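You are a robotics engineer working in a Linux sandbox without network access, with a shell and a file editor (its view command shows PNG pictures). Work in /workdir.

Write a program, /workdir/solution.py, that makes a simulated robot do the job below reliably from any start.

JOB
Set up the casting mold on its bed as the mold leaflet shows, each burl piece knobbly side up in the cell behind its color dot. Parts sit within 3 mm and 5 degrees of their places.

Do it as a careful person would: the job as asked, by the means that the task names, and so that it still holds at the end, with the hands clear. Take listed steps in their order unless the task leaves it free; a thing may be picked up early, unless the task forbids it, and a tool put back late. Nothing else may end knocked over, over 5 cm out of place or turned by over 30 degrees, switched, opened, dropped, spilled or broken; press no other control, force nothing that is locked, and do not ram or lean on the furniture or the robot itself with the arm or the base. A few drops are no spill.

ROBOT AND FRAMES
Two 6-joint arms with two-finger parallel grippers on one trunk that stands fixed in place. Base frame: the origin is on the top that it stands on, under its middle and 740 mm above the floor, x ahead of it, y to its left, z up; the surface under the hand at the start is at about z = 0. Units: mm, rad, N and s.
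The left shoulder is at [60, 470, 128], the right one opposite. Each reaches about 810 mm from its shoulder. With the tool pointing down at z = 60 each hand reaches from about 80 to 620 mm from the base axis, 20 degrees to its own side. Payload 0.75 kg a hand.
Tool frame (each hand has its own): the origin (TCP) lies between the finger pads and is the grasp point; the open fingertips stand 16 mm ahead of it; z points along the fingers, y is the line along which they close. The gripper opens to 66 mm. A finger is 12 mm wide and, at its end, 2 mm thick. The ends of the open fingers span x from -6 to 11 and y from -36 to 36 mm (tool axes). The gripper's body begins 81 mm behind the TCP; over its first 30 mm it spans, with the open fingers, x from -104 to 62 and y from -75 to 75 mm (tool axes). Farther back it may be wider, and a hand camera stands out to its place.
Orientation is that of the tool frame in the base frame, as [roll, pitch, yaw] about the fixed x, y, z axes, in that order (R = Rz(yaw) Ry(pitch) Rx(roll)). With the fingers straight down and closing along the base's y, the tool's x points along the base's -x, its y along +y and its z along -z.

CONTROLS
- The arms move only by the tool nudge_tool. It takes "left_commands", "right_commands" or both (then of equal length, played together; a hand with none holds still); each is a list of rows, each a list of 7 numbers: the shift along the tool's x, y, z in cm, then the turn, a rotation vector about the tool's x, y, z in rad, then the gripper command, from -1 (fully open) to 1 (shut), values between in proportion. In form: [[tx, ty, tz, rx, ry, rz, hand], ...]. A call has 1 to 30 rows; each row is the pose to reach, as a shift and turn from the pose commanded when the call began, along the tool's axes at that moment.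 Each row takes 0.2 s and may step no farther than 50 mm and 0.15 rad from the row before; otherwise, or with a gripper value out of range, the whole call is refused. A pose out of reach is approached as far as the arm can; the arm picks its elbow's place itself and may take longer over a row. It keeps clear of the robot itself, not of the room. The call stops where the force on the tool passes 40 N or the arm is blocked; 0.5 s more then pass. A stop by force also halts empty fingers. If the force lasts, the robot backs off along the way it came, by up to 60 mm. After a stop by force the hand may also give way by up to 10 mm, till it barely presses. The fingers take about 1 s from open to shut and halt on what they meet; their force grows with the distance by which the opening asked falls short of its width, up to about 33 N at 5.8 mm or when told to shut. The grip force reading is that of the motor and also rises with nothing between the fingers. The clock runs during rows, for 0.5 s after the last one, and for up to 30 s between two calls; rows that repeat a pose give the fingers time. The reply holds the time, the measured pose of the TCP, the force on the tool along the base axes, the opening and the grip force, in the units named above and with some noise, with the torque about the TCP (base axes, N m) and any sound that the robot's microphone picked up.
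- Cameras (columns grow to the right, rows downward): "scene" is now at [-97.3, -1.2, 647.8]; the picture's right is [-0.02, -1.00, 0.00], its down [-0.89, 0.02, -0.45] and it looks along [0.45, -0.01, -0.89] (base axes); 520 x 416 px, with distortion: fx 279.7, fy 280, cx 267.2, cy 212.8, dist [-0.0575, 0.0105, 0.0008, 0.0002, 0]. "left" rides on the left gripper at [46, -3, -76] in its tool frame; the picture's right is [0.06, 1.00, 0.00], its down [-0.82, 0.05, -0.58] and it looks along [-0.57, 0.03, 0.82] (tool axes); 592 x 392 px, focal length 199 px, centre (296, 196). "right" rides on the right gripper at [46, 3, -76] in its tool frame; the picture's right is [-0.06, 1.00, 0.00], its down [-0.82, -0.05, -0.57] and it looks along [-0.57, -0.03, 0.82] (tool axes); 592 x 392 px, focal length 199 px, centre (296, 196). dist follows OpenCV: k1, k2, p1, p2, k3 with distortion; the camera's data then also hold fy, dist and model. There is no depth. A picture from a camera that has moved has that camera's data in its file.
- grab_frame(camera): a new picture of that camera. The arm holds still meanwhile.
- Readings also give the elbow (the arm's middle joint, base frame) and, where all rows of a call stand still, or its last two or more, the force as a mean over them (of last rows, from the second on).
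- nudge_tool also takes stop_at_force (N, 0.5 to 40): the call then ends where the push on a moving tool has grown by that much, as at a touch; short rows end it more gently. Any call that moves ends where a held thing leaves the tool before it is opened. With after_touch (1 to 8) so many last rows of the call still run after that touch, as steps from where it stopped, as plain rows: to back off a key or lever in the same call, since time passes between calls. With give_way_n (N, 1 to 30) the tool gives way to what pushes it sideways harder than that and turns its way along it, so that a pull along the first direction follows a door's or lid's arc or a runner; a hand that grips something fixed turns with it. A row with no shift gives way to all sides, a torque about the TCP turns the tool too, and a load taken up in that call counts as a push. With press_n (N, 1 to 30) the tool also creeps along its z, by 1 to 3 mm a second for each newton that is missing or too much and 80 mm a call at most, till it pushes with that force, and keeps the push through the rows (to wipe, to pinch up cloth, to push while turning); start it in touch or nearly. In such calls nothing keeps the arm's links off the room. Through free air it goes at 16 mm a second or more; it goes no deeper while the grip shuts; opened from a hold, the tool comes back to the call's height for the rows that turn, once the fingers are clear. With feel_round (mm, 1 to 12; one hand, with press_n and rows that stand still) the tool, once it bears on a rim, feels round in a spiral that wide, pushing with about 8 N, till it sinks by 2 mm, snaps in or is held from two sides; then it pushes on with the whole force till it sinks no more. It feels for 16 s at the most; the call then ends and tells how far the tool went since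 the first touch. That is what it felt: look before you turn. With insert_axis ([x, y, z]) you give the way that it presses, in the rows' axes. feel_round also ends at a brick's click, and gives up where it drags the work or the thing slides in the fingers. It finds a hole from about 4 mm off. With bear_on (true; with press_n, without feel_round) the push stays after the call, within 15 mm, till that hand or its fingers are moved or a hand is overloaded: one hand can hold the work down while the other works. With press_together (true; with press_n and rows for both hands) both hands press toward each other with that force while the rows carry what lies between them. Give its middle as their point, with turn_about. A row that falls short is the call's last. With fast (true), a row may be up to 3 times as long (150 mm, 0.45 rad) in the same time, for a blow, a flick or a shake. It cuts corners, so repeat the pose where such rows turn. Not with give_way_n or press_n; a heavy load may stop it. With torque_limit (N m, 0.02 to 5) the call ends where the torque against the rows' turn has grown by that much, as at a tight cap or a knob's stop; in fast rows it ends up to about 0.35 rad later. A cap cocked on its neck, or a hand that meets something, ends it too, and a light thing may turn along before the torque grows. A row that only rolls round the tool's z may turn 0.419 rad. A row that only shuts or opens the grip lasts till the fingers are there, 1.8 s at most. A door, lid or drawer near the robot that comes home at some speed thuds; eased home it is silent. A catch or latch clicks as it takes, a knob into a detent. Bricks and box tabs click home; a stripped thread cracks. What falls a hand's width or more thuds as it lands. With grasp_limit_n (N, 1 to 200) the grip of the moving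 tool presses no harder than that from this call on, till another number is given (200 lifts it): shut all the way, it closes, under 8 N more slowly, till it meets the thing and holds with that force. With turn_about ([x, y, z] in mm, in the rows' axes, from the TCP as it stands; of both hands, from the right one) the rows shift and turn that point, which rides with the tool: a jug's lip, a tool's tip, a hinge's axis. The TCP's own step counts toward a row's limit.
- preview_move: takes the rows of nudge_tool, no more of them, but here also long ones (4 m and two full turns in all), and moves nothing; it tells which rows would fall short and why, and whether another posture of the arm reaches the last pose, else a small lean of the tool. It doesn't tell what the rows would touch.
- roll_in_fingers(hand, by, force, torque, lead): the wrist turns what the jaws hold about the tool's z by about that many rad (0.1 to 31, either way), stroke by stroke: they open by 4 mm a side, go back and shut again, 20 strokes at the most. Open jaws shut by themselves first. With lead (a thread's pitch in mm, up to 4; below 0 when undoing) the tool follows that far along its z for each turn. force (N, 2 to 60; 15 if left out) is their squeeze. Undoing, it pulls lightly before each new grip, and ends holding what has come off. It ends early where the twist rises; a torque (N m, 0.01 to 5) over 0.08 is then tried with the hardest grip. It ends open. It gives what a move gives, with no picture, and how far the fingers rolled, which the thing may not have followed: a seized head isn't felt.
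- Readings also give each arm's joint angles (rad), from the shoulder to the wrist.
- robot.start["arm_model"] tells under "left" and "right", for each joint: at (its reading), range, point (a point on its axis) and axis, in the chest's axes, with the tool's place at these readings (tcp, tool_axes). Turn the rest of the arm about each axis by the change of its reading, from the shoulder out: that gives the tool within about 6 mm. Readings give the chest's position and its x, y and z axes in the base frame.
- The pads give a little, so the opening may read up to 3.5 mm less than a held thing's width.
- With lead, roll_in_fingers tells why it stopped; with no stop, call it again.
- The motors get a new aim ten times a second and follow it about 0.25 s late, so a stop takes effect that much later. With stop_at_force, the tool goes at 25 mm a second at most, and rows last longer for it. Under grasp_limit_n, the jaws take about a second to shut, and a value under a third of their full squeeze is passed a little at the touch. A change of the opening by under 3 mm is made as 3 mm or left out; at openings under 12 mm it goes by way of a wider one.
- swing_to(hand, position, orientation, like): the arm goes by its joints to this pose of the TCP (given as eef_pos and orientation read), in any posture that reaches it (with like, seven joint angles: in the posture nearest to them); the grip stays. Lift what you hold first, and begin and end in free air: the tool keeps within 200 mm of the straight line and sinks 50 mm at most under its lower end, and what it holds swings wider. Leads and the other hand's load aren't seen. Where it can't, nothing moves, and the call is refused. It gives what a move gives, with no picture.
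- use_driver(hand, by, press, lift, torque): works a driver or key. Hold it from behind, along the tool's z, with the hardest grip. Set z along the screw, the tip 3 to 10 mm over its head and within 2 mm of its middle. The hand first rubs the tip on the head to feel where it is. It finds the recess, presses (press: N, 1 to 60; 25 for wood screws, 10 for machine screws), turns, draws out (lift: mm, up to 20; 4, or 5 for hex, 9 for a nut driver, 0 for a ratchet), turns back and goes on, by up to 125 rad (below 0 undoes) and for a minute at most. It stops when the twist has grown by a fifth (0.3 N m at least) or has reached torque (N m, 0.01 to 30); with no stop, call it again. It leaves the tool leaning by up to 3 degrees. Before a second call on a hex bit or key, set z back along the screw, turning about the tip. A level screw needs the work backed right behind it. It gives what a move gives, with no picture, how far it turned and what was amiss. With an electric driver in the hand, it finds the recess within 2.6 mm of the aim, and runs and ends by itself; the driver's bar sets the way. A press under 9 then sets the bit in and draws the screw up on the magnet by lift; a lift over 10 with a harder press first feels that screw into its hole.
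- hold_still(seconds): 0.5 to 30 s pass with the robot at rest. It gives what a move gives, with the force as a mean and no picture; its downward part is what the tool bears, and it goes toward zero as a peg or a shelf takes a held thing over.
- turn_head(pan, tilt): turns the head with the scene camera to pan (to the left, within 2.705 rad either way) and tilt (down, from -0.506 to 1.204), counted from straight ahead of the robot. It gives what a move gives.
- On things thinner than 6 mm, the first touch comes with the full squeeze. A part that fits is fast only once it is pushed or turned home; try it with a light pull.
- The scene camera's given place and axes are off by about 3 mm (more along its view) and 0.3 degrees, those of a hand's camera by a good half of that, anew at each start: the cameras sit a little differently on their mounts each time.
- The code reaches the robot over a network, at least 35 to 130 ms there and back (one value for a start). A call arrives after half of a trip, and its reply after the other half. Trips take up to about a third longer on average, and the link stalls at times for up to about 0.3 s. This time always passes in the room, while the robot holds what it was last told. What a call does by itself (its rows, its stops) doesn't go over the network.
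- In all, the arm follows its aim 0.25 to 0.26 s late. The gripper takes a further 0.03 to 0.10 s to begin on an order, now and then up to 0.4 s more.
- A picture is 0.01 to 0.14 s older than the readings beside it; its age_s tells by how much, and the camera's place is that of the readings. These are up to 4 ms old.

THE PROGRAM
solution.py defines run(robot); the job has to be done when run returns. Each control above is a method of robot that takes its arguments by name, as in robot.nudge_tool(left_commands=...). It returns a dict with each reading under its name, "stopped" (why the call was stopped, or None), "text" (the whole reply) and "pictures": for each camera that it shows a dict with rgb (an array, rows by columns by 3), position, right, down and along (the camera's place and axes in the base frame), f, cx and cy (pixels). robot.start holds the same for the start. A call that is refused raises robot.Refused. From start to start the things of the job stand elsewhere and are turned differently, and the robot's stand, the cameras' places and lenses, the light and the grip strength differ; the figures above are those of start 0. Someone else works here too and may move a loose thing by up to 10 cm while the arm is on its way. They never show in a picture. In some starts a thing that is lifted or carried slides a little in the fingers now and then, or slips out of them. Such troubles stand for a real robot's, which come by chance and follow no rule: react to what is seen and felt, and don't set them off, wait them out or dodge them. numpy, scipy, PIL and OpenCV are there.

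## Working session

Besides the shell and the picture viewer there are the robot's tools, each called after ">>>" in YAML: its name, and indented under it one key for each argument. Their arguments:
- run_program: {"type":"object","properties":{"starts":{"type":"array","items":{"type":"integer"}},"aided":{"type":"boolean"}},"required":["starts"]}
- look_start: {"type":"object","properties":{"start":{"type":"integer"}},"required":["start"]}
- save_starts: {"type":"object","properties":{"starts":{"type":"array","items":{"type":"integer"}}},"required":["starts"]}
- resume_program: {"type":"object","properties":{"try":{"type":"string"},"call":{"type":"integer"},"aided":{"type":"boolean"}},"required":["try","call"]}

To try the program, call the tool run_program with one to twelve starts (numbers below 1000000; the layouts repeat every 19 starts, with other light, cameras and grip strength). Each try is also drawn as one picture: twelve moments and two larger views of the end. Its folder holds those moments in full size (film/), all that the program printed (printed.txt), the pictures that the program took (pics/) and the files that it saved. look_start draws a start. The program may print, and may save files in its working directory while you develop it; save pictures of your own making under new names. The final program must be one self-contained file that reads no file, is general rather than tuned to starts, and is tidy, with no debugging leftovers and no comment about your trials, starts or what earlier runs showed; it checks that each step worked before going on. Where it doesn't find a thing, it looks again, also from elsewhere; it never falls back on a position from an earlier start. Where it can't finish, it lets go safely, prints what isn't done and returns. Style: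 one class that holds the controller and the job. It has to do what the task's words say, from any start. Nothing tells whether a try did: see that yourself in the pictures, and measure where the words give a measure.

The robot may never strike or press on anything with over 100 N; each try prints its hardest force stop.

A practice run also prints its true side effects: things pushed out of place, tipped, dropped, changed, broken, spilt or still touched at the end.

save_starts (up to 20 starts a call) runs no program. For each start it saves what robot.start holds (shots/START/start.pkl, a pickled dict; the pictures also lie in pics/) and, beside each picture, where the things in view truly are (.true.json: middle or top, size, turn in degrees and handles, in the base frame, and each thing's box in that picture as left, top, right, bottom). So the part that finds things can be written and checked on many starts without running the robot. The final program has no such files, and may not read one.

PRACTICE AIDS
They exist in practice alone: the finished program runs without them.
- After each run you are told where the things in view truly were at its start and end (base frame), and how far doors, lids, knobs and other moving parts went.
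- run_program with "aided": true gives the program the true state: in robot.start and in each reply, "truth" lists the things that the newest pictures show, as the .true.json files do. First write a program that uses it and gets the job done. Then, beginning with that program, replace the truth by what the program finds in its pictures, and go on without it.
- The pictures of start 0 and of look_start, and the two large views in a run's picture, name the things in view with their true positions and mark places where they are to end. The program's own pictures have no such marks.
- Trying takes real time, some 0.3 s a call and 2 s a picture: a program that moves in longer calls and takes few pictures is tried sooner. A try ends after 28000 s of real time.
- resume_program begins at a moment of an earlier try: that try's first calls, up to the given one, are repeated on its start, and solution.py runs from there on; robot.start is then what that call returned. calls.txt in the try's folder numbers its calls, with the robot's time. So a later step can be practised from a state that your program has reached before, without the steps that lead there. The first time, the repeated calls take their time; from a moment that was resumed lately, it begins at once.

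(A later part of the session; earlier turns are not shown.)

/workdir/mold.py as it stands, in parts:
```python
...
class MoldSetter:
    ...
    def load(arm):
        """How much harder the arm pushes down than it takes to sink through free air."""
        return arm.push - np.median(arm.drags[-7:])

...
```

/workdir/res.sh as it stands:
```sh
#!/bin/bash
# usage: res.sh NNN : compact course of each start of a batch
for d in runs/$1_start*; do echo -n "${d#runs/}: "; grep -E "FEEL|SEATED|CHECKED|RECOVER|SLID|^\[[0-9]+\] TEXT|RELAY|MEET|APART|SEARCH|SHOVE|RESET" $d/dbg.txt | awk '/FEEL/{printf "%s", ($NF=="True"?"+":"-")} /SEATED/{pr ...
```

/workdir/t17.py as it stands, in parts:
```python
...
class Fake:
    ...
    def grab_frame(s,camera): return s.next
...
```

>>> run_program:
  starts: [149,150,151,152,153,154,155,156,157,158,159,160]

```text
start 149: the program ran to its end; ended at 1879 s after 1150 calls; force stops 1, the hardest at 40 N; side effects: none; picture: runs/071_start149/film.png
truly, at the start (base frame, mm): slotted side wall middle [294.0, 269.0, 23.0], turned -109.0 degrees; red clamp yoke middle [516.0, 322.0, 20.0], turned -50.0 degrees; slotted side wall middle [133.0, 171.0, 23.0], turned -93.0 degrees; red clamp yoke middle [389.0, 263.0, 20.0], turned 137.0 degrees; white mold divider middle [260.0, -137.0, 25.0], turned -109.0 degrees; white mold divider middle [246.0, -178.0, 25.0], turned -109.0 degrees; white mold divider middle [231.0, -220.0, 25.0], turned -109.0 degrees; white mold divider middle [216.0, -261.0, 25.0], turned -109.0 degrees; blue burl piece middle [350.0, -190.0, 17.0], turned -83.0 degrees; orange burl piece middle [350.0, -281.0, 17.0], turned -63.0 degrees; purple burl piece middle [347.0, -109.0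, 17.0], turned -95.0 degrees; divider holder middle [238.0, -199.0, 8.0], turned -109.0 degrees; mold leaflet middle [580.0, 23.0, 133.0], turned -93.0 degrees; white oil strainer middle [303.0, 540.0, 21.0], turned -90.0 degrees
truly, at the end (base frame, mm): slotted side wall middle [351.0, 51.0, 31.0], turned 90.0 degrees; red clamp yoke middle [310.0, -22.0, 47.0], turned -90.0 degrees; slotted side wall middle [269.0, 51.0, 31.0], turned -90.0 degrees; red clamp yoke middle [310.0, 124.0, 47.0], turned -90.0 degrees; white mold divider middle [310.0, 69.0, 34.0], turned 90.0 degrees; white mold divider middle [309.0, 31.0, 34.0], turned -90.0 degrees; white mold divider middle [309.0, -6.0, 34.0], turned 90.0 degrees; white mold divider middle [310.0, 107.0, 34.0], turned 90.0 degrees; blue burl piece middle [309.0, 88.0, 31.0], turned -90.0 degrees; orange burl piece middle [309.0, 50.0, 31.0], turned -90.0 degrees; purple burl piece middle [309.0, 13.0, 31.0], turned 89.0 degrees; white oil strainer middle [303.0, 540.0, 21.0], turned -90.0 degrees; small steel washer middle [245.0, 605.0, 21.0], turned -90.0 degrees; red exhaust valve middle [303.0, 585.0, 17.0], turned -90.0 degrees; short green vane middle [303.0, 630.0, 20.0], turned 0.0 degrees; pump parts board middle [275.0, 645.0, 12.0], turned -90.0 degrees
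Trouble: the right arm stopped: stopped in row 8 (right hand): the force on the tool passed its limit at 40 N (the readings are from after the stop); the commanded pose is now the measured one
Trouble: out of place: near wall
The mold is set up.
cpu 70 calls 1150

start 150: the program ran to its end; ended at 1436 s after 896 calls; force stops 0; side effects: none; picture: runs/071_start150/film.png
truly, at the start (base frame, mm): slotted side wall middle [288.0, 138.0, 23.0], turned 2.0 degrees; red clamp yoke middle [363.0, 232.0, 20.0], turned 29.0 degrees; slotted side wall middle [162.0, 22.0, 23.0], turned 38.0 degrees; red clamp yoke middle [423.0, 55.0, 20.0], turned 176.0 degrees; white mold divider middle [281.0, -289.0, 25.0], turned -110.0 degrees; white mold divider middle [266.0, -330.0, 25.0], turned -110.0 degrees; white mold divider middle [251.0, -371.0, 25.0], turned -110.0 degrees; white mold divider middle [236.0, -413.0, 25.0], turned -110.0 degrees; blue burl piece middle [417.0, -321.0, 17.0], turned 83.0 degrees; orange burl piece middle [470.0, -371.0, 17.0], turned -94.0 degrees; purple burl piece middle [449.0, -216.0, 17.0], turned -124.0 degrees; flat middle plate middle [414.0, 425.0, 15.0], turned -90.0 degrees; plate rest middle [410.0, 425.0, 6.0], turned -90.0 degrees; short green vane middle [303.0, 480.0, 20.0], turned 0.0 degrees; red exhaust valve middle [303.0, 435.0, 17.0], turned -90.0 degrees; short green vane middle [303.0, 520.0, 20.0], turned 0.0 degrees
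truly, at the end (base frame, mm): slotted side wall middle [351.0, -100.0, 31.0], turned 90.0 degrees; red clamp yoke middle [310.0, -27.0, 47.0], turned 91.0 degrees; slotted side wall middle [269.0, -101.0, 31.0], turned -90.0 degrees; red clamp yoke middle [310.0, -173.0, 47.0], turned 91.0 degrees; white mold divider middle [309.0, -81.0, 34.0], turned -90.0 degrees; white mold divider middle [309.0, -157.0, 34.0], turned 90.0 degrees; white mold divider middle [309.0, -119.0, 34.0], turned 90.0 degrees; white mold divider middle [309.0, -43.0, 34.0], turned 90.0 degrees; blue burl piece middle [310.0, -63.0, 31.0], turned -89.0 degrees; orange burl piece middle [309.0, -99.0, 31.0], turned -90.0 degrees; purple burl piece middle [310.0, -138.0, 31.0], turned 91.0 degrees; short green vane middle [303.0, 520.0, 20.0], turned 0.0 degrees; pump parts board middle [275.0, 495.0, 12.0], turned -90.0 degrees; tall brown vane middle [303.0, 560.0, 25.0], turned 0.0 degrees; red exhaust valve middle [303.0, 435.0, 17.0], turned -90.0 degrees; white oil strainer middle [303.0, 390.0, 21.0], turned -90.0 degrees
The mold is set up.
cpu 44 calls 896

start 151: the program ran to its end; ended at 1580 s after 953 calls; force stops 0; side effects: none; picture: runs/071_start151/film.png
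truly, at the start (base frame, mm): slotted side wall middle [62.0, 205.0, 23.0], turned 105.0 degrees; red clamp yoke middle [299.0, 423.0, 20.0], turned 95.0 degrees; slotted side wall middle [322.0, 328.0, 23.0], turned -9.0 degrees; red clamp yoke middle [195.0, 238.0, 20.0], turned 157.0 degrees; white mold divider middle [229.0, -145.0, 25.0], turned -103.0 degrees; white mold divider middle [219.0, -188.0, 25.0], turned -103.0 degrees; white mold divider middle [209.0, -231.0, 25.0], turned -103.0 degrees; white mold divider middle [200.0, -274.0, 25.0], turned -103.0 degrees; blue burl piece middle [362.0, -204.0, 17.0], turned 9.0 degrees; orange burl piece middle [359.0, -301.0, 17.0], turned 56.0 degrees; purple burl piece middle [314.0, -89.0, 17.0], turned -69.0 degrees; divider holder middle [214.0, -209.0, 8.0], turned -103.0 degrees; mold leaflet middle [510.0, -1.0, 133.0], turned -89.0 degrees
truly, at the end (base frame, mm): slotted side wall middle [219.0, 51.0, 31.0], turned -90.0 degrees; red clamp yoke middle [260.0, 123.0, 47.0], turned 90.0 degrees; slotted side wall middle [301.0, 51.0, 31.0], turned 90.0 degrees; red clamp yoke middle [260.0, -22.0, 47.0], turned 90.0 degrees; white mold divider middle [260.0, 107.0, 34.0], turned 90.0 degrees; white mold divider middle [260.0, 69.0, 34.0], turned -90.0 degrees; white mold divider middle [260.0, -6.0, 34.0], turned -90.0 degrees; white mold divider middle [260.0, 31.0, 34.0], turned 90.0 degrees; blue burl piece middle [261.0, 88.0, 31.0], turned 91.0 degrees; orange burl piece middle [261.0, 51.0, 31.0], turned 91.0 degrees; purple burl piece middle [260.0, 12.0, 31.0], turned -91.0 degrees; white oil strainer middle [253.0, 540.0, 21.0], turned -90.0 degrees; red exhaust valve middle [253.0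, 585.0, 17.0], turned -90.0 degrees; small steel washer middle [195.0, 605.0, 21.0], turned -90.0 degrees; short green vane middle [253.0, 630.0, 20.0], turned 0.0 degrees; flat middle plate middle [364.0, 575.0, 15.0], turned -90.0 degrees
Trouble: the burl is not as it was seen
Trouble: the left yoke is not in its seat
The mold is set up.
cpu 55 calls 953

start 152: the program ran to its end; ended at 1520 s after 961 calls; force stops 0; side effects: none; picture: runs/071_start152/film.png
truly, at the start (base frame, mm): slotted side wall middle [106.0, 113.0, 23.0], turned -127.0 degrees; red clamp yoke middle [501.0, 302.0, 20.0], turned 134.0 degrees; slotted side wall middle [214.0, 269.0, 23.0], turned -102.0 degrees; red clamp yoke middle [349.0, 245.0, 20.0], turned -125.0 degrees; white mold divider middle [179.0, -144.0, 25.0], turned -61.0 degrees; white mold divider middle [200.0, -183.0, 25.0], turned -61.0 degrees; white mold divider middle [221.0, -222.0, 25.0], turned -61.0 degrees; white mold divider middle [242.0, -260.0, 25.0], turned -61.0 degrees; blue burl piece middle [429.0, -136.0, 17.0], turned -101.0 degrees; orange burl piece middle [423.0, -270.0, 17.0], turned -146.0 degrees; purple burl piece middle [417.0, 51.0, 17.0], turned -141.0 degrees; divider holder middle [211.0, -202.0, 8.0], turned -61.0 degrees; mold leaflet middle [593.0, -26.0, 133.0], turned -90.0 degrees
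truly, at the end (base frame, mm): slotted side wall middle [269.0, 50.0, 31.0], turned -90.0 degrees; red clamp yoke middle [310.0, -23.0, 47.0], turned 90.0 degrees; slotted side wall middle [351.0, 50.0, 31.0], turned 90.0 degrees; red clamp yoke middle [309.0, 123.0, 47.0], turned -90.0 degrees; white mold divider middle [310.0, 31.0, 34.0], turned -90.0 degrees; white mold divider middle [310.0, -7.0, 34.0], turned -90.0 degrees; white mold divider middle [310.0, 69.0, 34.0], turned 90.0 degrees; white mold divider middle [310.0, 107.0, 34.0], turned 90.0 degrees; blue burl piece middle [310.0, 88.0, 31.0], turned 92.0 degrees; orange burl piece middle [310.0, 50.0, 31.0], turned -90.0 degrees; purple burl piece middle [309.0, 12.0, 31.0], turned -87.0 degrees; white oil strainer middle [303.0, 540.0, 21.0], turned -90.0 degrees; small steel washer middle [245.0, 605.0, 21.0], turned -90.0 degrees; red exhaust valve middle [303.0, 585.0, 17.0], turned -90.0 degrees; short green vane middle [303.0, 630.0, 20.0], turned 0.0 degrees; pump parts board middle [275.0, 645.0, 12.0], turned -90.0 degrees
The mold is set up.
cpu 52 calls 961

start 153: the program ran to its end; ended at 1391 s after 897 calls; force stops 0; side effects: none; picture: runs/071_start153/film.png
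truly, at the start (base frame, mm): slotted side wall middle [228.0, 264.0, 23.0], turned -44.0 degrees; red clamp yoke middle [539.0, 343.0, 20.0], turned 159.0 degrees; slotted side wall middle [360.0, 315.0, 23.0], turned 93.0 degrees; red clamp yoke middle [384.0, 149.0, 20.0], turned -156.0 degrees; white mold divider middle [117.0, -165.0, 25.0], turned -58.0 degrees; white mold divider middle [140.0, -203.0, 25.0], turned -58.0 degrees; white mold divider middle [164.0, -240.0, 25.0], turned -58.0 degrees; white mold divider middle [187.0, -277.0, 25.0], turned -58.0 degrees; blue burl piece middle [294.0, -294.0, 17.0], turned 34.0 degrees; orange burl piece middle [377.0, -269.0, 17.0], turned 174.0 degrees; purple burl piece middle [343.0, -177.0, 17.0], turned -148.0 degrees; divider holder middle [152.0, -221.0, 8.0], turned -58.0 degrees; mold leaflet middle [583.0, -41.0, 133.0], turned -87.0 degrees
truly, at the end (base frame, mm): slotted side wall middle [351.0, 0.0, 31.0], turned 90.0 degrees; red clamp yoke middle [310.0, -73.0, 47.0], turned -90.0 degrees; slotted side wall middle [269.0, 0.0, 31.0], turned -90.0 degrees; red clamp yoke middle [310.0, 73.0, 47.0], turned -90.0 degrees; white mold divider middle [310.0, -57.0, 34.0], turned -90.0 degrees; white mold divider middle [310.0, 19.0, 34.0], turned -90.0 degrees; white mold divider middle [310.0, 57.0, 34.0], turned 90.0 degrees; white mold divider middle [310.0, -19.0, 34.0], turned 90.0 degrees; blue burl piece middle [310.0, 39.0, 31.0], turned 90.0 degrees; orange burl piece middle [309.0, 0.0, 31.0], turned 90.0 degrees; purple burl piece middle [311.0, -37.0, 31.0], turned 92.0 degrees; white oil strainer middle [303.0, 490.0, 21.0], turned -90.0 degrees; small steel washer middle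 [245.0, 555.0, 21.0], turned -90.0 degrees; red exhaust valve middle [303.0, 535.0, 17.0], turned -90.0 degrees; short green vane middle [303.0, 580.0, 20.0], turned 0.0 degrees; small steel washer middle [245.0, 615.0, 21.0], turned -90.0 degrees
The mold is set up.
cpu 44 calls 897

start 154: the program ran to its end; ended at 1554 s after 925 calls; force stops 0; side effects: none; picture: runs/071_start154/film.png
truly, at the start (base frame, mm): slotted side wall middle [144.0, 266.0, 23.0], turned -154.0 degrees; red clamp yoke middle [313.0, 278.0, 20.0], turned -22.0 degrees; slotted side wall middle [143.0, 122.0, 23.0], turned 52.0 degrees; red clamp yoke middle [519.0, 361.0, 20.0], turned 98.0 degrees; white mold divider middle [249.0, -150.0, 25.0], turned -101.0 degrees; white mold divider middle [241.0, -193.0, 25.0], turned -101.0 degrees; white mold divider middle [232.0, -237.0, 25.0], turned -101.0 degrees; white mold divider middle [223.0, -280.0, 25.0], turned -101.0 degrees; blue burl piece middle [452.0, -198.0, 17.0], turned -103.0 degrees; orange burl piece middle [349.0, -212.0, 17.0], turned 85.0 degrees; purple burl piece middle [346.0, -141.0, 17.0], turned -89.0 degrees; divider holder middle [236.0, -215.0, 8.0], turned -101.0 degrees; mold leaflet middle [589.0, 65.0, 133.0], turned -87.0 degrees
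truly, at the end (base frame, mm): slotted side wall middle [351.0, 51.0, 31.0], turned 90.0 degrees; red clamp yoke middle [311.0, 123.0, 47.0], turned -90.0 degrees; slotted side wall middle [269.0, 51.0, 31.0], turned -90.0 degrees; red clamp yoke middle [310.0, -22.0, 47.0], turned 90.0 degrees; white mold divider middle [310.0, -6.0, 34.0], turned -90.0 degrees; white mold divider middle [310.0, 31.0, 34.0], turned -90.0 degrees; white mold divider middle [310.0, 69.0, 34.0], turned -90.0 degrees; white mold divider middle [310.0, 108.0, 34.0], turned -90.0 degrees; blue burl piece middle [310.0, 88.0, 31.0], turned 91.0 degrees; orange burl piece middle [309.0, 51.0, 31.0], turned 91.0 degrees; purple burl piece middle [310.0, 12.0, 31.0], turned -92.0 degrees; white oil strainer middle [303.0, 540.0, 21.0], turned -90.0 degrees; small steel washer middle [245.0, 605.0, 21.0], turned -90.0 degrees; red exhaust valve middle [303.0, 585.0, 17.0], turned -90.0 degrees; short green vane middle [303.0, 630.0, 20.0], turned 0.0 degrees; pump parts board middle [275.0, 645.0, 12.0], turned -90.0 degrees
The mold is set up.
cpu 51 calls 925

start 155: the program ran to its end; ended at 1611 s after 1002 calls; force stops 0; side effects: none; picture: runs/071_start155/film.png
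truly, at the start (base frame, mm): slotted side wall middle [443.0, 374.0, 23.0], turned -177.0 degrees; red clamp yoke middle [451.0, 270.0, 20.0], turned 128.0 degrees; slotted side wall middle [284.0, 268.0, 23.0], turned -72.0 degrees; red clamp yoke middle [394.0, 182.0, 20.0], turned 102.0 degrees; white mold divider middle [241.0, -157.0, 25.0], turned -86.0 degrees; white mold divider middle [245.0, -201.0, 25.0], turned -86.0 degrees; white mold divider middle [248.0, -245.0, 25.0], turned -86.0 degrees; white mold divider middle [251.0, -289.0, 25.0], turned -86.0 degrees; blue burl piece middle [337.0, -175.0, 17.0], turned 144.0 degrees; orange burl piece middle [459.0, -294.0, 17.0], turned 150.0 degrees; purple burl piece middle [417.0, -52.0, 17.0], turned -26.0 degrees; divider holder middle [246.0, -223.0, 8.0], turned -86.0 degrees; mold leaflet middle [580.0, -8.0, 133.0], turned -93.0 degrees
truly, at the end (base frame, mm): slotted side wall middle [351.0, 50.0, 31.0], turned 90.0 degrees; red clamp yoke middle [311.0, 123.0, 47.0], turned 90.0 degrees; slotted side wall middle [269.0, 51.0, 31.0], turned -90.0 degrees; red clamp yoke middle [309.0, -23.0, 47.0], turned -91.0 degrees; white mold divider middle [310.0, -7.0, 34.0], turned -90.0 degrees; white mold divider middle [310.0, 31.0, 34.0], turned -90.0 degrees; white mold divider middle [310.0, 69.0, 34.0], turned 90.0 degrees; white mold divider middle [310.0, 107.0, 34.0], turned 90.0 degrees; blue burl piece middle [309.0, 89.0, 31.0], turned 90.0 degrees; orange burl piece middle [310.0, 50.0, 31.0], turned 89.0 degrees; purple burl piece middle [309.0, 12.0, 31.0], turned -90.0 degrees; white oil strainer middle [303.0, 540.0, 21.0], turned -90.0 degrees; small steel washer middle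 [245.0, 605.0, 21.0], turned -90.0 degrees; red exhaust valve middle [303.0, 585.0, 17.0], turned -90.0 degrees; short green vane middle [303.0, 630.0, 20.0], turned 0.0 degrees; small steel washer middle [245.0, 665.0, 21.0], turned -90.0 degrees
Trouble: the burl is not as it was seen
The mold is set up.
cpu 59 calls 1002

start 156: the program ran to its end; ended at 1482 s after 889 calls; force stops 0; side effects: none; picture: runs/071_start156/film.png
truly, at the start (base frame, mm): slotted side wall middle [257.0, 218.0, 23.0], turned -79.0 degrees; red clamp yoke middle [487.0, 367.0, 20.0], turned -46.0 degrees; slotted side wall middle [139.0, 72.0, 23.0], turned -109.0 degrees; red clamp yoke middle [384.0, 81.0, 20.0], turned 159.0 degrees; white mold divider middle [102.0, -56.0, 25.0], turned -87.0 degrees; white mold divider middle [105.0, -100.0, 25.0], turned -87.0 degrees; white mold divider middle [107.0, -144.0, 25.0], turned -87.0 degrees; white mold divider middle [110.0, -188.0, 25.0], turned -87.0 degrees; blue burl piece middle [402.0, -266.0, 17.0], turned -87.0 degrees; orange burl piece middle [210.0, -369.0, 17.0], turned 146.0 degrees; purple burl piece middle [360.0, -114.0, 17.0], turned 143.0 degrees; mold leaflet middle [523.0, 66.0, 133.0], turned -90.0 degrees; divider holder middle [106.0, -122.0, 8.0], turned -87.0 degrees
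truly, at the end (base frame, mm): slotted side wall middle [219.0, 1.0, 31.0], turned -90.0 degrees; red clamp yoke middle [260.0, 73.0, 47.0], turned 90.0 degrees; slotted side wall middle [301.0, 0.0, 31.0], turned 90.0 degrees; red clamp yoke middle [259.0, -73.0, 47.0], turned 90.0 degrees; white mold divider middle [260.0, 57.0, 34.0], turned 89.0 degrees; white mold divider middle [260.0, 19.0, 34.0], turned 89.0 degrees; white mold divider middle [260.0, -19.0, 34.0], turned -91.0 degrees; white mold divider middle [260.0, -56.0, 34.0], turned -90.0 degrees; blue burl piece middle [260.0, 39.0, 31.0], turned 91.0 degrees; orange burl piece middle [261.0, 1.0, 31.0], turned 91.0 degrees; purple burl piece middle [260.0, -38.0, 31.0], turned 91.0 degrees; white oil strainer middle [253.0, 490.0, 21.0], turned -90.0 degrees; red exhaust valve middle [253.0, 535.0, 17.0], turned -90.0 degrees; small steel washer middle [195.0, 555.0, 21.0], turned -90.0 degrees; short green vane middle [253.0, 580.0, 20.0], turned 0.0 degrees; pump parts board middle [225.0, 595.0, 12.0], turned -90.0 degrees
The mold is set up.
cpu 45 calls 889

start 157: the program ran to its end; ended at 1456 s after 912 calls; force stops 0; side effects: none; picture: runs/071_start157/film.png
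truly, at the start (base frame, mm): slotted side wall middle [221.0, 323.0, 23.0], turned -88.0 degrees; red clamp yoke middle [312.0, 347.0, 20.0], turned 136.0 degrees; slotted side wall middle [157.0, 208.0, 23.0], turned 90.0 degrees; red clamp yoke middle [283.0, 174.0, 20.0], turned 103.0 degrees; white mold divider middle [145.0, -170.0, 25.0], turned -111.0 degrees; white mold divider middle [130.0, -211.0, 25.0], turned -111.0 degrees; white mold divider middle [114.0, -252.0, 25.0], turned -111.0 degrees; white mold divider middle [98.0, -293.0, 25.0], turned -111.0 degrees; blue burl piece middle [300.0, -275.0, 17.0], turned -68.0 degrees; orange burl piece middle [220.0, -328.0, 17.0], turned 159.0 degrees; purple burl piece middle [278.0, -178.0, 17.0], turned -73.0 degrees; mold leaflet middle [532.0, 5.0, 133.0], turned -81.0 degrees; divider holder middle [122.0, -231.0, 8.0], turned -111.0 degrees
truly, at the end (base frame, mm): slotted side wall middle [301.0, 1.0, 31.0], turned 90.0 degrees; red clamp yoke middle [260.0, 74.0, 47.0], turned 90.0 degrees; slotted side wall middle [219.0, 1.0, 31.0], turned -90.0 degrees; red clamp yoke middle [260.0, -72.0, 47.0], turned 90.0 degrees; white mold divider middle [260.0, -56.0, 34.0], turned -90.0 degrees; white mold divider middle [260.0, -19.0, 34.0], turned 90.0 degrees; white mold divider middle [260.0, 19.0, 34.0], turned -90.0 degrees; white mold divider middle [260.0, 57.0, 34.0], turned -90.0 degrees; blue burl piece middle [260.0, 40.0, 31.0], turned 90.0 degrees; orange burl piece middle [260.0, 0.0, 31.0], turned 90.0 degrees; purple burl piece middle [260.0, -38.0, 31.0], turned -90.0 degrees; white oil strainer middle [253.0, 490.0, 21.0], turned -90.0 degrees; red exhaust valve middle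 [253.0, 535.0, 17.0], turned -90.0 degrees; small steel washer middle [195.0, 555.0, 21.0], turned -90.0 degrees; short green vane middle [253.0, 580.0, 20.0], turned 0.0 degrees; pump parts board middle [225.0, 595.0, 12.0], turned -90.0 degrees
The mold is set up.
cpu 51 calls 912

start 158: the program ran to its end; ended at 1533 s after 924 calls; force stops 0; side effects: none; picture: runs/071_start158/film.png
truly, at the start (base frame, mm): slotted side wall middle [204.0, 266.0, 23.0], turned -125.0 degrees; red clamp yoke middle [127.0, 93.0, 20.0], turned 66.0 degrees; slotted side wall middle [368.0, 120.0, 23.0], turned -45.0 degrees; red clamp yoke middle [354.0, 381.0, 20.0], turned 131.0 degrees; white mold divider middle [115.0, -188.0, 25.0], turned -56.0 degrees; white mold divider middle [139.0, -225.0, 25.0], turned -56.0 degrees; white mold divider middle [163.0, -262.0, 25.0], turned -56.0 degrees; white mold divider middle [188.0, -298.0, 25.0], turned -56.0 degrees; blue burl piece middle [302.0, -227.0, 17.0], turned -147.0 degrees; orange burl piece middle [229.0, -430.0, 17.0], turned 156.0 degrees; purple burl piece middle [393.0, -88.0, 17.0], turned -58.0 degrees; mold leaflet middle [561.0, 62.0, 133.0], turned -89.0 degrees; divider holder middle [151.0, -243.0, 8.0], turned -56.0 degrees
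truly, at the end (base frame, mm): slotted side wall middle [219.0, 1.0, 31.0], turned -90.0 degrees; red clamp yoke middle [259.0, -73.0, 47.0], turned -90.0 degrees; slotted side wall middle [301.0, 0.0, 31.0], turned 90.0 degrees; red clamp yoke middle [260.0, 73.0, 47.0], turned 89.0 degrees; white mold divider middle [260.0, -57.0, 34.0], turned -91.0 degrees; white mold divider middle [260.0, -19.0, 34.0], turned 89.0 degrees; white mold divider middle [260.0, 19.0, 34.0], turned 89.0 degrees; white mold divider middle [260.0, 57.0, 34.0], turned 89.0 degrees; blue burl piece middle [260.0, 38.0, 31.0], turned -88.0 degrees; orange burl piece middle [260.0, -1.0, 31.0], turned -92.0 degrees; purple burl piece middle [261.0, -38.0, 31.0], turned -90.0 degrees; white oil strainer middle [253.0, 490.0, 21.0], turned -90.0 degrees; red exhaust valve middle [253.0, 535.0, 17.0], turned -90.0 degrees; small steel washer middle [195.0, 555.0, 21.0], turned -90.0 degrees; short green vane middle [253.0, 580.0, 20.0], turned 0.0 degrees; pump parts board middle [225.0, 595.0, 12.0], turned -90.0 degrees
The mold is set up.
cpu 49 calls 924

start 159: the program ran to its end; ended at 2378 s after 1474 calls; force stops 0; side effects: none; picture: runs/071_start159/film.png
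truly, at the start (base frame, mm): slotted side wall middle [195.0, -41.0, 23.0], turned 81.0 degrees; red clamp yoke middle [447.0, 259.0, 20.0], turned -104.0 degrees; slotted side wall middle [159.0, 201.0, 23.0], turned 126.0 degrees; red clamp yoke middle [426.0, 129.0, 20.0], turned 148.0 degrees; white mold divider middle [280.0, -262.0, 25.0], turned -118.0 degrees; white mold divider middle [259.0, -301.0, 25.0], turned -118.0 degrees; white mold divider middle [239.0, -340.0, 25.0], turned -118.0 degrees; white mold divider middle [218.0, -379.0, 25.0], turned -118.0 degrees; blue burl piece middle [436.0, -264.0, 17.0], turned 99.0 degrees; orange burl piece middle [458.0, -332.0, 17.0], turned 102.0 degrees; purple burl piece middle [428.0, -209.0, 17.0], turned -65.0 degrees; flat middle plate middle [414.0, 475.0, 15.0], turned -90.0 degrees; plate rest middle [410.0, 475.0, 6.0], turned -90.0 degrees; white oil strainer middle [303.0, 440.0, 21.0], turned -90.0 degrees; red exhaust valve middle [303.0, 485.0, 17.0], turned -90.0 degrees; short green vane middle [303.0, 530.0, 20.0], turned 0.0 degrees
truly, at the end (base frame, mm): slotted side wall middle [269.0, -49.0, 31.0], turned -90.0 degrees; red clamp yoke middle [309.0, 24.0, 47.0], turned -90.0 degrees; slotted side wall middle [351.0, -49.0, 31.0], turned 90.0 degrees; red clamp yoke middle [309.0, -122.0, 47.0], turned 90.0 degrees; white mold divider middle [309.0, -106.0, 34.0], turned 90.0 degrees; white mold divider middle [309.0, -68.0, 34.0], turned -90.0 degrees; white mold divider middle [309.0, -30.0, 34.0], turned 90.0 degrees; white mold divider middle [309.0, 8.0, 34.0], turned 90.0 degrees; blue burl piece middle [311.0, -11.0, 31.0], turned 89.0 degrees; orange burl piece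 middle [310.0, -49.0, 31.0], turned 91.0 degrees; purple burl piece middle [309.0, -88.0, 31.0], turned -90.0 degrees; small steel washer middle [245.0, 505.0, 21.0], turned -90.0 degrees; red exhaust valve middle [303.0, 485.0, 17.0], turned -90.0 degrees; short green vane middle [303.0, 530.0, 20.0], turned 0.0 degrees; small steel washer middle [245.0, 565.0, 21.0], turned -90.0 degrees; white oil strainer middle [303.0, 440.0, 21.0], turned -90.0 degrees
Trouble: the right yoke does not go in
The mold is set up.
cpu 60 calls 1474

start 160: the program ran to its end; ended at 1434 s after 908 calls; force stops 0; side effects: none; picture: runs/071_start160/film.png
truly, at the start (base frame, mm): slotted side wall middle [184.0, 55.0, 23.0], turned 77.0 degrees; red clamp yoke middle [491.0, 306.0, 20.0], turned 163.0 degrees; slotted side wall middle [201.0, 290.0, 23.0], turned -88.0 degrees; red clamp yoke middle [378.0, 264.0, 20.0], turned 92.0 degrees; white mold divider middle [191.0, -227.0, 25.0], turned -101.0 degrees; white mold divider middle [183.0, -270.0, 25.0], turned -101.0 degrees; white mold divider middle [174.0, -313.0, 25.0], turned -101.0 degrees; white mold divider middle [166.0, -356.0, 25.0], turned -101.0 degrees; blue burl piece middle [297.0, -304.0, 17.0], turned -53.0 degrees; orange burl piece middle [319.0, -374.0, 17.0], turned -71.0 degrees; purple burl piece middle [388.0, -226.0, 17.0], turned -71.0 degrees; mold leaflet middle [571.0, -50.0, 133.0], turned -89.0 degrees; divider holder middle [179.0, -291.0, 8.0], turned -101.0 degrees
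truly, at the end (base frame, mm): slotted side wall middle [351.0, -50.0, 31.0], turned 90.0 degrees; red clamp yoke middle [311.0, -123.0, 47.0], turned 91.0 degrees; slotted side wall middle [269.0, -50.0, 31.0], turned -90.0 degrees; red clamp yoke middle [310.0, 23.0, 47.0], turned 91.0 degrees; white mold divider middle [310.0, -107.0, 34.0], turned 90.0 degrees; white mold divider middle [310.0, -69.0, 34.0], turned 90.0 degrees; white mold divider middle [310.0, -31.0, 34.0], turned 90.0 degrees; white mold divider middle [310.0, 7.0, 34.0], turned 90.0 degrees; blue burl piece middle [310.0, -12.0, 31.0], turned -87.0 degrees; orange burl piece middle [310.0, -50.0, 31.0], turned -87.0 degrees; purple burl piece middle [310.0, -89.0, 31.0], turned -90.0 degrees; small steel washer middle [245.0, 505.0, 21.0], turned -90.0 degrees; red exhaust valve middle [303.0, 485.0, 17.0], turned -90.0 degrees; small steel washer middle [245.0, 565.0, 21.0], turned -90.0 degrees; short green vane middle [303.0, 530.0, 20.0], turned 0.0 degrees; white oil strainer middle [303.0, 440.0, 21.0], turned -90.0 degrees
The mold is set up.
cpu 52 calls 908
```

```bash
cd /workdir
./res.sh 071; grep -n "TEXT\|RECOVER" runs/071_start149/dbg.txt | cut -c1-100
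```

```text
071_start149: +nw +fw TR[228] down ~????R[280] meet down +nw +d1 +d4 +d3 +d2 down ~bb reset ob pb +ly +ry 
071_start150: +nw +fw +d2 +d4 +d3 +d1 bb reset ob pb +ly +ry ?
071_start151: +nw +fw +d4 +d3 +d2 down ~~+d1 bb ob R[677] pb reset +R[858] ly +ry 
071_start152: +nw +fw +d4 +d3 +d2 down +d1 down bb ob reset pb +ly +ry 
071_start153: +nw +fw +d4 ~+d3 +d2 +d1 bb ob pb reset +ly +ry 
071_start154: +nw +fw +d4 +d3 +d2 down ~+d1 down bb ob pb +ly +ry 
071_start155: +nw +fw +d4 +d3 +d2 down +d1 down bb R[627] ob reset pb reset +ly +ry 
071_start156: +nw +fw +d4 +d3 +d2 +d1 bb ob reset pb +ly +ry 
071_start157: ~+nw +fw +d4 +d3 +d2 +d1 down bb ob reset pb +ly +ry 
071_start158: +nw +fw +d4 +d3 +d2 ~+d1 bb reset down ob pb +ly +ry 
071_start159: +nw ~+fw +d4 +d3 +d2 +d1 bb ~ob pb +ly --------R[1361] down +ry 
071_start160: +fw -~+nw +d4 +d3 +d2 +d1 bb ob pb +ly down +ry 
188:[228] TEXT time: 381.6 | left_eef_pos: [241.0, 494.1, 174.2] | left_orientation: [-3.098, 0.044,
190:[228 382s] RECOVER the right arm stopped: stopped in row 8 (right hand): the force on the tool p
229:[280 474s] RECOVER out of place: near wall 
```

```bash
cd /workdir && awk '{n=substr($1,2)+0} n>=183 && n<=232' runs/071_start149/dbg.txt | cut -c1-150 | sed 's/ [0-9]*s\]/]/' | grep -v "descend"; python - <<'EOF'
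import pickle
st,L=pickle.load(open('/workdir/runs/071_start149/log.pkl','rb'))
for i in range(222,229):
    n,kw,r=L[i-1]
    print(i,n,len(kw.get('right_commands',[])),r['right_eef_pos'],r['right_orientation'],r['right_wrist_force'],r['right_finger_gap'])
EOF
```

```text
[183]     creep 0.0 0.0 -4.0 0.0 -0.3 0.0 -> 0.0 0.4 15.2 0.1 0.2 -0.5 load 0.3
[184]     creep 0.0 -0.3 -4.0 0.0 0.0 0.3 -> -0.1 -0.4 11.3 -0.1 0.4 -0.2 load 0.9
[185]     creep 0.0 0.3 -4.0 0.0 0.0 0.0 -> 0.7 0.2 7.8 -0.1 0.2 0.0 load 0.0
[186]     creep -0.5 0.0 -4.0 0.0 0.0 0.0 -> 0.0 0.6 3.2 -0.1 0.3 0.1 load 0.7
[187]     creep 0.0 -0.4 -3.2 0.0 0.0 0.0 -> -0.2 0.0 0.7 0.1 0.0 0.1 load 0.0
[188]     creep 0.0 0.0 -0.7 0.0 0.0 0.0 -> -0.2 0.1 -0.4 0.2 -0.0 0.0 load -0.1
[189]   grip right 6.7 of 8.0 [-0.2  0.1 -1.2 -0.   0.1 -0. ]
[194]   cal right True 440/542 [-1.04 -0.16 -1.22  0.05 -0.59 -0.16]
[194]   held divider ['224/250', '225/250'] change [-0.1  0.5  0.1] 
[196]     creep 0.5 0.0 -2.0 0.0 0.0 0.0 -> -0.8 2.0 58.8 9.5 0.4 0.1 load -1.3
[197]     creep 0.5 0.0 -2.0 0.0 0.0 0.0 -> -0.0 2.1 57.1 9.5 0.4 0.2 load -1.4
[198]     creep 0.0 -0.2 -2.0 0.0 0.0 -0.2 -> 0.3 3.3 55.2 9.6 0.4 0.2 load -0.1
[199]     creep -0.2 -1.1 -2.0 0.0 0.0 -0.2 -> 0.9 2.0 53.4 9.5 0.1 -0.3 load -0.1
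[200]     creep -0.7 0.0 -1.1 0.0 0.0 0.2 -> 0.8 1.6 50.4 9.6 0.1 -0.2 load -0.5
[201]   cal right True 435/503 [-0.13 -0.22 -0.15 -0.03 -0.12 -0.01]
[201]   held divider ['222/250', '221/250'] change [ 0.  0. -0.] 
[202]     creep -0.6 0.0 -1.5 0.0 0.0 0.0 -> 0.2 1.0 47.6 9.6 0.2 -0.1 load -1.1
[203]     creep 0.0 0.6 -1.5 0.0 0.0 0.0 -> -0.1 1.2 47.2 9.7 0.2 -0.2 load -1.5
[204]     creep 0.0 0.4 -1.5 0.0 0.0 0.0 -> -0.1 1.7 46.9 9.8 0.2 -0.3 load 0.7
[205]     creep 0.0 0.0 -1.5 0.0 0.0 0.2 -> -0.2 1.6 44.9 9.6 0.3 -0.1 load -1.7
[206]     creep 0.0 0.0 -1.5 0.0 0.0 0.0 -> -0.3 1.6 43.5 9.5 0.3 -0.0 load 0.0
[207]     creep 0.2 0.0 -1.5 0.0 0.0 0.0 -> -0.1 2.2 43.1 9.6 0.3 0.0 load 1.5
[208]     creep 0.0 -0.3 -1.3 0.0 0.0 0.0 -> 0.1 2.9 41.4 9.7 0.3 0.0 load 0.3
[209]     creep 0.0 0.0 -1.0 0.0 0.0 0.0 -> 0.0 2.9 40.2 9.7 0.2 0.1 load 0.6
[210]     creep 0.0 0.0 -1.0 0.0 0.0 0.0 -> -0.0 2.8 39.9 9.7 0.2 0.2 load 2.9
[211]     creep 0.0 -1.0 1.0 -0.0 -0.0 -0.1 -> -0.0 2.5 39.8 9.6 0.2 0.3 load 2.2
[212]     creep 0.0 0.0 -1.0 0.0 0.0 0.0 -> 0.5 2.8 39.7 9.8 0.1 0.3 load 4.1
[213]     creep -0.3 -1.0 1.4 -0.0 -0.0 -0.2 -> 0.4 2.1 39.4 9.9 0.1 -0.2 load 1.8
[214]     creep 0.0 0.0 -1.0 0.0 0.0 0.0 -> 0.7 2.2 39.3 10.0 -0.0 -0.2 load 5.5
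[215]     creep -0.4 -1.0 1.8 0.0 0.0 0.1 -> -1.4 0.4 37.6 9.5 0.2 0.1 load -1.7
[216]     creep 0.0 0.0 -1.0 0.0 0.0 0.0 -> -1.4 0.4 37.5 9.5 0.2 0.1 load -0.3
[217]     creep 0.0 0.0 -1.0 0.0 0.0 0.0 -> -1.3 0.4 37.1 9.5 0.2 0.1 load -0.6
[218]     creep 0.0 0.0 -1.0 0.0 0.0 0.0 -> -1.6 0.4 36.8 9.6 0.1 0.2 load -0.1
[219]     creep 0.0 0.0 -1.0 0.0 0.0 0.0 -> -1.6 0.4 36.3 9.6 0.1 0.2 load 0.3
[220]     creep 0.0 0.0 -1.0 0.0 0.0 0.0 -> -0.7 0.5 36.2 9.7 0.1 0.1 load 0.2
[221]     creep 0.0 0.0 -1.0 0.0 0.0 0.0 -> -0.7 0.6 35.9 9.7 0.1 0.1 load 1.2
[222]     creep 0.0 0.0 -1.0 0.0 0.0 0.0 -> -0.4 0.9 35.5 9.8 0.1 0.1 load 0.6
[223]     creep 0.0 0.0 -1.0 0.0 0.0 0.0 -> -0.3 0.9 34.7 9.9 -0.1 0.2 load 0.5
[224]     creep 0.0 0.0 -1.0 0.0 0.0 0.0 -> -0.3 1.0 34.0 9.9 -0.1 0.2 load 3.2
[225]     creep 0.0 0.0 0.0 0.0 0.0 0.0 -> -0.2 1.0 33.9 9.9 -0.1 0.2 load 2.2
[225]   TAP 17 calls 0.1 2.9 41.4 9.7 0.3 0.0 => -0.2 1.0 33.9 9.9 -0.1 0.2
[226]     creep 0.0 -0.9 -1.6 -2.8 0.0 0.0 -> -0.4 0.9 32.4 7.6 -0.1 0.2 load -0.5
[227]     creep 0.3 -0.8 -1.8 -3.3 0.0 -0.1 -> -2.7 0.4 28.6 4.3 -0.1 0.1 load -1.4
[228] TEXT time: 381.6 | left_eef_pos: [241.0, 494.1, 174.2] | left_orientation: [-3.098, 0.044, 3.075] | left_wrist_force: [-0.2, -0.7, -0.7] | left_
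[228]     creep 1.9 -0.5 -1.8 -3.0 0.0 0.0 -> -0.7 -0.7 25.4 0.9 0.3 0.2 load -1.4
[228] RECOVER the right arm stopped: stopped in row 8 (right hand): the force on the tool passed its limit at 40 N (the readings are from after t
[228] withdraw
[229]     creep 0.0 0.0 3.0 0.0 0.0 0.0 -> -0.9 2.6 -14.3 -8.8 0.3 0.2 load -3.1
[230]     creep 0.0 0.0 3.0 0.0 0.0 0.0 -> -1.8 1.3 -14.3 -9.2 0.5 0.2 load -6.7
[231]     creep 0.9 1.0 3.0 0.0 0.0 0.0 -> -1.7 1.6 -11.6 -9.2 0.5 0.1 load -6.9
[232]     creep 0.9 0.8 3.0 0.0 0.0 0.0 -> -1.6 2.0 -8.7 -9.3 0.5 0.3 load -6.9
222 nudge_tool 5 [295.2, -2.5, 82.9] [2.883, 0.159, 3.04] [1.0, 2.0, 3.2] 6.7
223 nudge_tool 5 [295.3, -2.6, 82.1] [2.881, 0.161, 3.04] [1.5, 1.5, 3.1] 6.7
224 nudge_tool 5 [295.3, -2.5, 81.4] [2.881, 0.161, 3.04] [-1.3, 0.3, 5.8] 6.7
225 nudge_tool 5 [295.4, -2.5, 81.3] [2.881, 0.161, 3.04] [-0.8, -1.3, 4.8] 6.7
226 nudge_tool 8 [294.8, -1.1, 79.5] [2.922, 0.164, 3.049] [-1.5, -3.1, 2.1] 6.7
227 nudge_tool 8 [292.1, 0.5, 75.1] [2.98, 0.167, 3.06] [-2.5, -5.1, 1.2] 6.7
228 nudge_tool 8 [294.1, 1.5, 71.3] [3.04, 0.164, 3.074] [1.6, 4.4, 1.2] 6.7
```

```bash
cd /workdir && cat > tmp/probe2.py <<'EOF'
def run(robot):
    r = robot.grab_frame(camera='right')
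    print([(t['name'][-7:], t.get('centre'), t.get('yaw'), t.get('tilt')) for t in r.get('truth', []) if any(k in t['name'] for k in ('wall', 'mold divider')) and t['centre'][1] > -60])
EOF
cp tmp/probe2.py solution.py; awk '{n=substr($1,2)+0} n>=233 && n<=246' runs/071_start149/dbg.txt | cut -c1-110 | sed 's/ [0-9]*s\]/]/'; grep -B6 -A1 "TEXT" runs/053_start128/dbg.txt | grep -B6 -m1 "force on the tool\|RECOVER the .* arm stopped: stopped in row [0-9]* (.* hand): the force" | cut -c1-120; grep -n "RECOVER" runs/053_start128/dbg.txt | cut -c1-130
```

```text
[233]     creep 0.8 0.5 3.0 0.3 0.0 0.0 -> -0.7 3.9 -6.6 -8.9 0.5 0.2 load -4.6
[234]     creep 0.0 -0.9 3.0 0.0 0.0 0.0 -> -0.6 3.4 -6.0 -9.0 0.5 0.2 load -6.9
[235]     creep 0.0 -0.5 3.0 0.0 0.0 0.0 -> -0.6 2.7 -4.4 -9.0 0.5 0.2 load -6.4
[236]     creep 0.0 0.0 3.0 0.0 0.0 0.0 -> -1.0 1.3 -2.2 -9.3 0.6 0.5 load -7.9
[237]     creep 0.4 1.0 3.0 0.3 0.0 -0.2 -> -0.7 1.8 1.2 -9.2 0.6 0.4 load -7.8
[237] RELAY [169.99  -5.86]
[241]   cal right False 146/328 [-1.55  1.86 -0.24  0.01 -0.1   0.  ]
[241]   SLID divider ['182/250', '213/250'] change [ 1.8 -0.9  4.5] 
[243]    descend (3,) {'stride': 3}
[244]     creep 1.1 1.2 -3.0 0.0 0.0 0.0 -> -0.1 -1.1 15.1 0.0 -0.1 -0.3 load -5.9
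[245]     creep -0.7 0.0 -3.0 0.0 0.0 0.2 -> 1.9 -1.6 16.2 -0.1 -0.6 -0.3 load -2.8
[246]     creep -0.9 -1.4 -3.0 -0.4 0.0 0.2 -> 2.7 -1.9 16.5 -0.3 -0.8 0.2 load -2.0
188:[226 367s] RECOVER the right arm stopped: stopped in row 2 (right hand): the force on the tool passed its limit at 40 N (the r
220:[274 459s] RECOVER out of place: near wall 
302:[373 612s] RECOVER the right arm stopped: stopped in row 7 (right hand): the held thing left the tool; the commanded pose is n
325:[406 668s] RECOVER the right arm stopped: stopped in row 7 (right hand): the held thing left the tool; the commanded pose is n
```

>>> resume_program:
  try: "071_start149"
  call: 228
  aided: true

```text
start 149: the program ran to its end; ended at 382 s after 1 calls; force stops 1, the hardest at 40 N; side effects: cm divider3 is still touched; picture: runs/072_start149/film.png
truly, at the start (base frame, mm): slotted side wall middle [294.0, 269.0, 23.0], turned -109.0 degrees; red clamp yoke middle [516.0, 322.0, 20.0], turned -50.0 degrees; slotted side wall middle [133.0, 171.0, 23.0], turned -93.0 degrees; red clamp yoke middle [389.0, 263.0, 20.0], turned 137.0 degrees; white mold divider middle [260.0, -137.0, 25.0], turned -109.0 degrees; white mold divider middle [246.0, -178.0, 25.0], turned -109.0 degrees; white mold divider middle [231.0, -220.0, 25.0], turned -109.0 degrees; white mold divider middle [216.0, -261.0, 25.0], turned -109.0 degrees; blue burl piece middle [350.0, -190.0, 17.0], turned -83.0 degrees; orange burl piece middle [350.0, -281.0, 17.0], turned -63.0 degrees; purple burl piece middle [347.0, -109.0, 17.0], turned -95.0 degrees; divider holder middle [238.0, -199.0, 8.0], turned -109.0 degrees; mold leaflet middle [580.0, 23.0, 133.0], turned -93.0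 degrees; white oil strainer middle [303.0, 540.0, 21.0], turned -90.0 degrees
truly, at the end (base frame, mm): slotted side wall middle [352.0, 51.0, 34.0], turned 90.0 degrees; red clamp yoke middle [516.0, 322.0, 20.0], turned -50.0 degrees; slotted side wall middle [260.0, 54.0, 20.0], turned -99.0 degrees; red clamp yoke middle [389.0, 263.0, 20.0], turned 137.0 degrees; white mold divider middle [260.0, -138.0, 25.0], turned -109.0 degrees; white mold divider middle [245.0, -179.0, 25.0], turned -109.0 degrees; white mold divider middle [231.0, -221.0, 25.0], turned -109.0 degrees; white mold divider middle [308.0, -8.0, 60.0], turned 90.0 degrees; blue burl piece middle [350.0, -190.0, 17.0], turned -83.0 degrees; orange burl piece middle [350.0, -281.0, 17.0], turned -63.0 degrees; purple burl piece middle [347.0, -109.0, 17.0], turned -95.0 degrees; white oil strainer middle [303.0, 540.0, 21.0], turned -90.0 degrees; small steel washer middle [245.0, 605.0, 21.0], turned -90.0 degrees; red exhaust valve middle [303.0, 585.0, 17.0], turned -90.0 degrees; divider holder middle [238.0, -200.0, 8.0], turned -109.0 degrees; short green vane middle [303.0, 630.0, 20.0], turned 0.0 degrees
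[('de wall', [352.0, 51.0, 34.0], 90.0, 3), ('de wall', [260.0, 54.0, 20.0], -99.0, 90), ('divider', [308.0, -8.0, 60.0], 90.0, 5)]
```

```bash
cd /workdir && ls && cat build.sh && diff -r src keep/src_070 && echo same && ls runs | tail -20 && cat seg2.sh res.sh
```

```text
__pycache__
ba.py
build.sh
burls.py
crop.py
dev0.py
e1.py
e2.py
e3.py
e4.py
e5.py
e6.py
e60.py
e61.py
e62.py
e63.py
e64.py
e70.py
e71.py
e72.py
e73.py
e74.py
e75.py
e76.py
ed1.py
ed2.py
ed3.py
ed4.py
ed5.py
ed6.py
ed7.py
ed8.py
ed9.py
edit.py
fin.py
hooks.py
keep
kin0.py
lint.py
mkstate.py
mold.py
mont.py
pics
pl.py
plot.py
probe.py
replay.py
res.sh
rj.py
runs
seg.sh
seg2.sh
shots
side.py
slides.py
solution.py
src
start0
sumry.sh
t1.py
t10.py
t11.py
t12.py
t13.py
t14.py
t15.py
t16.py
t17.py
t18.py
t19.py
t2.py
t20.py
t21.py
t22.py
t23.py
t24.py
t25.py
t26.py
t27.py
t28.py
t29.py
t3.py
t30.py
t31.py
t32.py
t33.py
t34.py
t35.py
t36.py
t37.py
t38.py
t39.py
t4.py
t40.py
t41.py
t42.py
t43.py
t44.py
t45.py
t46.py
t47.py
t48.py
t5.py
t50.py
t51.py
t52.py
t53.py
t54.py
t55.py
t56.py
t57.py
t58.py
t59.py
t6.py
t60.py
t61.py
t62.py
t63.py
t64.py
t65.py
t66.py
t67.py
t68.py
t69.py
t7.py
t70.py
t71.py
t72.py
t73.py
t74.py
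t75.py
t8.py
t9.py
tmp
vis0.py
x_cap.py
x_centre.py
x_drop.py
x_fall.py
x_frame.py
x_over.py
x_over2.py
x_rain.py
x_resume.py
x_slip.py
zoom.py
#!/bin/bash
cd /workdir; cat src/a_vision.py src/b_arm.py src/c_job.py > mold.py
if [ "$1" = final ]; then cp mold.py solution.py; else (echo "import os; os.environ['OPENBLAS_NUM_THREADS']='1'"; cat mold.py hooks.py $1) > solution.py; fi
python -c "import solution" && wc -l mold.py
same
064_start137
065_start137
066_start137
067_start137
068_start137
069_start141
070_start141
071_start149
071_start150
071_start151
071_start152
071_start153
071_start154
071_start155
071_start156
071_start157
071_start158
071_start159
071_start160
072_start149
#!/bin/bash
# usage: seg2.sh RUN a b [width] : the main lines of dbg.txt between two calls
awk -v a=$2 -v b=$3 '{n=substr($1,2)+0} n>=a && n<=b' runs/$1/dbg.txt | grep -v "creep\|descend\|  cal \|  held\|TAP\|withdraw\|SPLAY\|ASKEW\|CHECKED.*True" | cut -c1-${4:-170} | sed 's/ [0-9]*s\]/]/'
#!/bin/bash
# usage: res.sh NNN : compact course of each start of a batch
for d in runs/$1_start*; do echo -n "${d#runs/}: "; grep -E "FEEL|SEATED|CHECKED|RECOVER|SLID|^\[[0-9]+\] TEXT|RELAY|MEET|APART|SEARCH|SHOVE|RESET" $d/dbg.txt | awk '/FEEL/{printf "%s", ($NF=="True"?"+":"-")} /SEATED/{printf "%s%s%s ", substr($4,1,1),substr($5,1,1),(/True/?"":"!")} /CHECKED.*False/{printf "?"} /RECOVER/{printf "R%s] ",$1} /SLID/{printf "~"} /TEXT/{printf "T"} /RELAY/{printf "down "} /MEET/{printf "meet "} /APART$/{printf "apart "} /SEARCH /{printf "search "} /SHOVE /{printf "shove "} /RESET/{printf "reset "} END{print ""}'; done
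```

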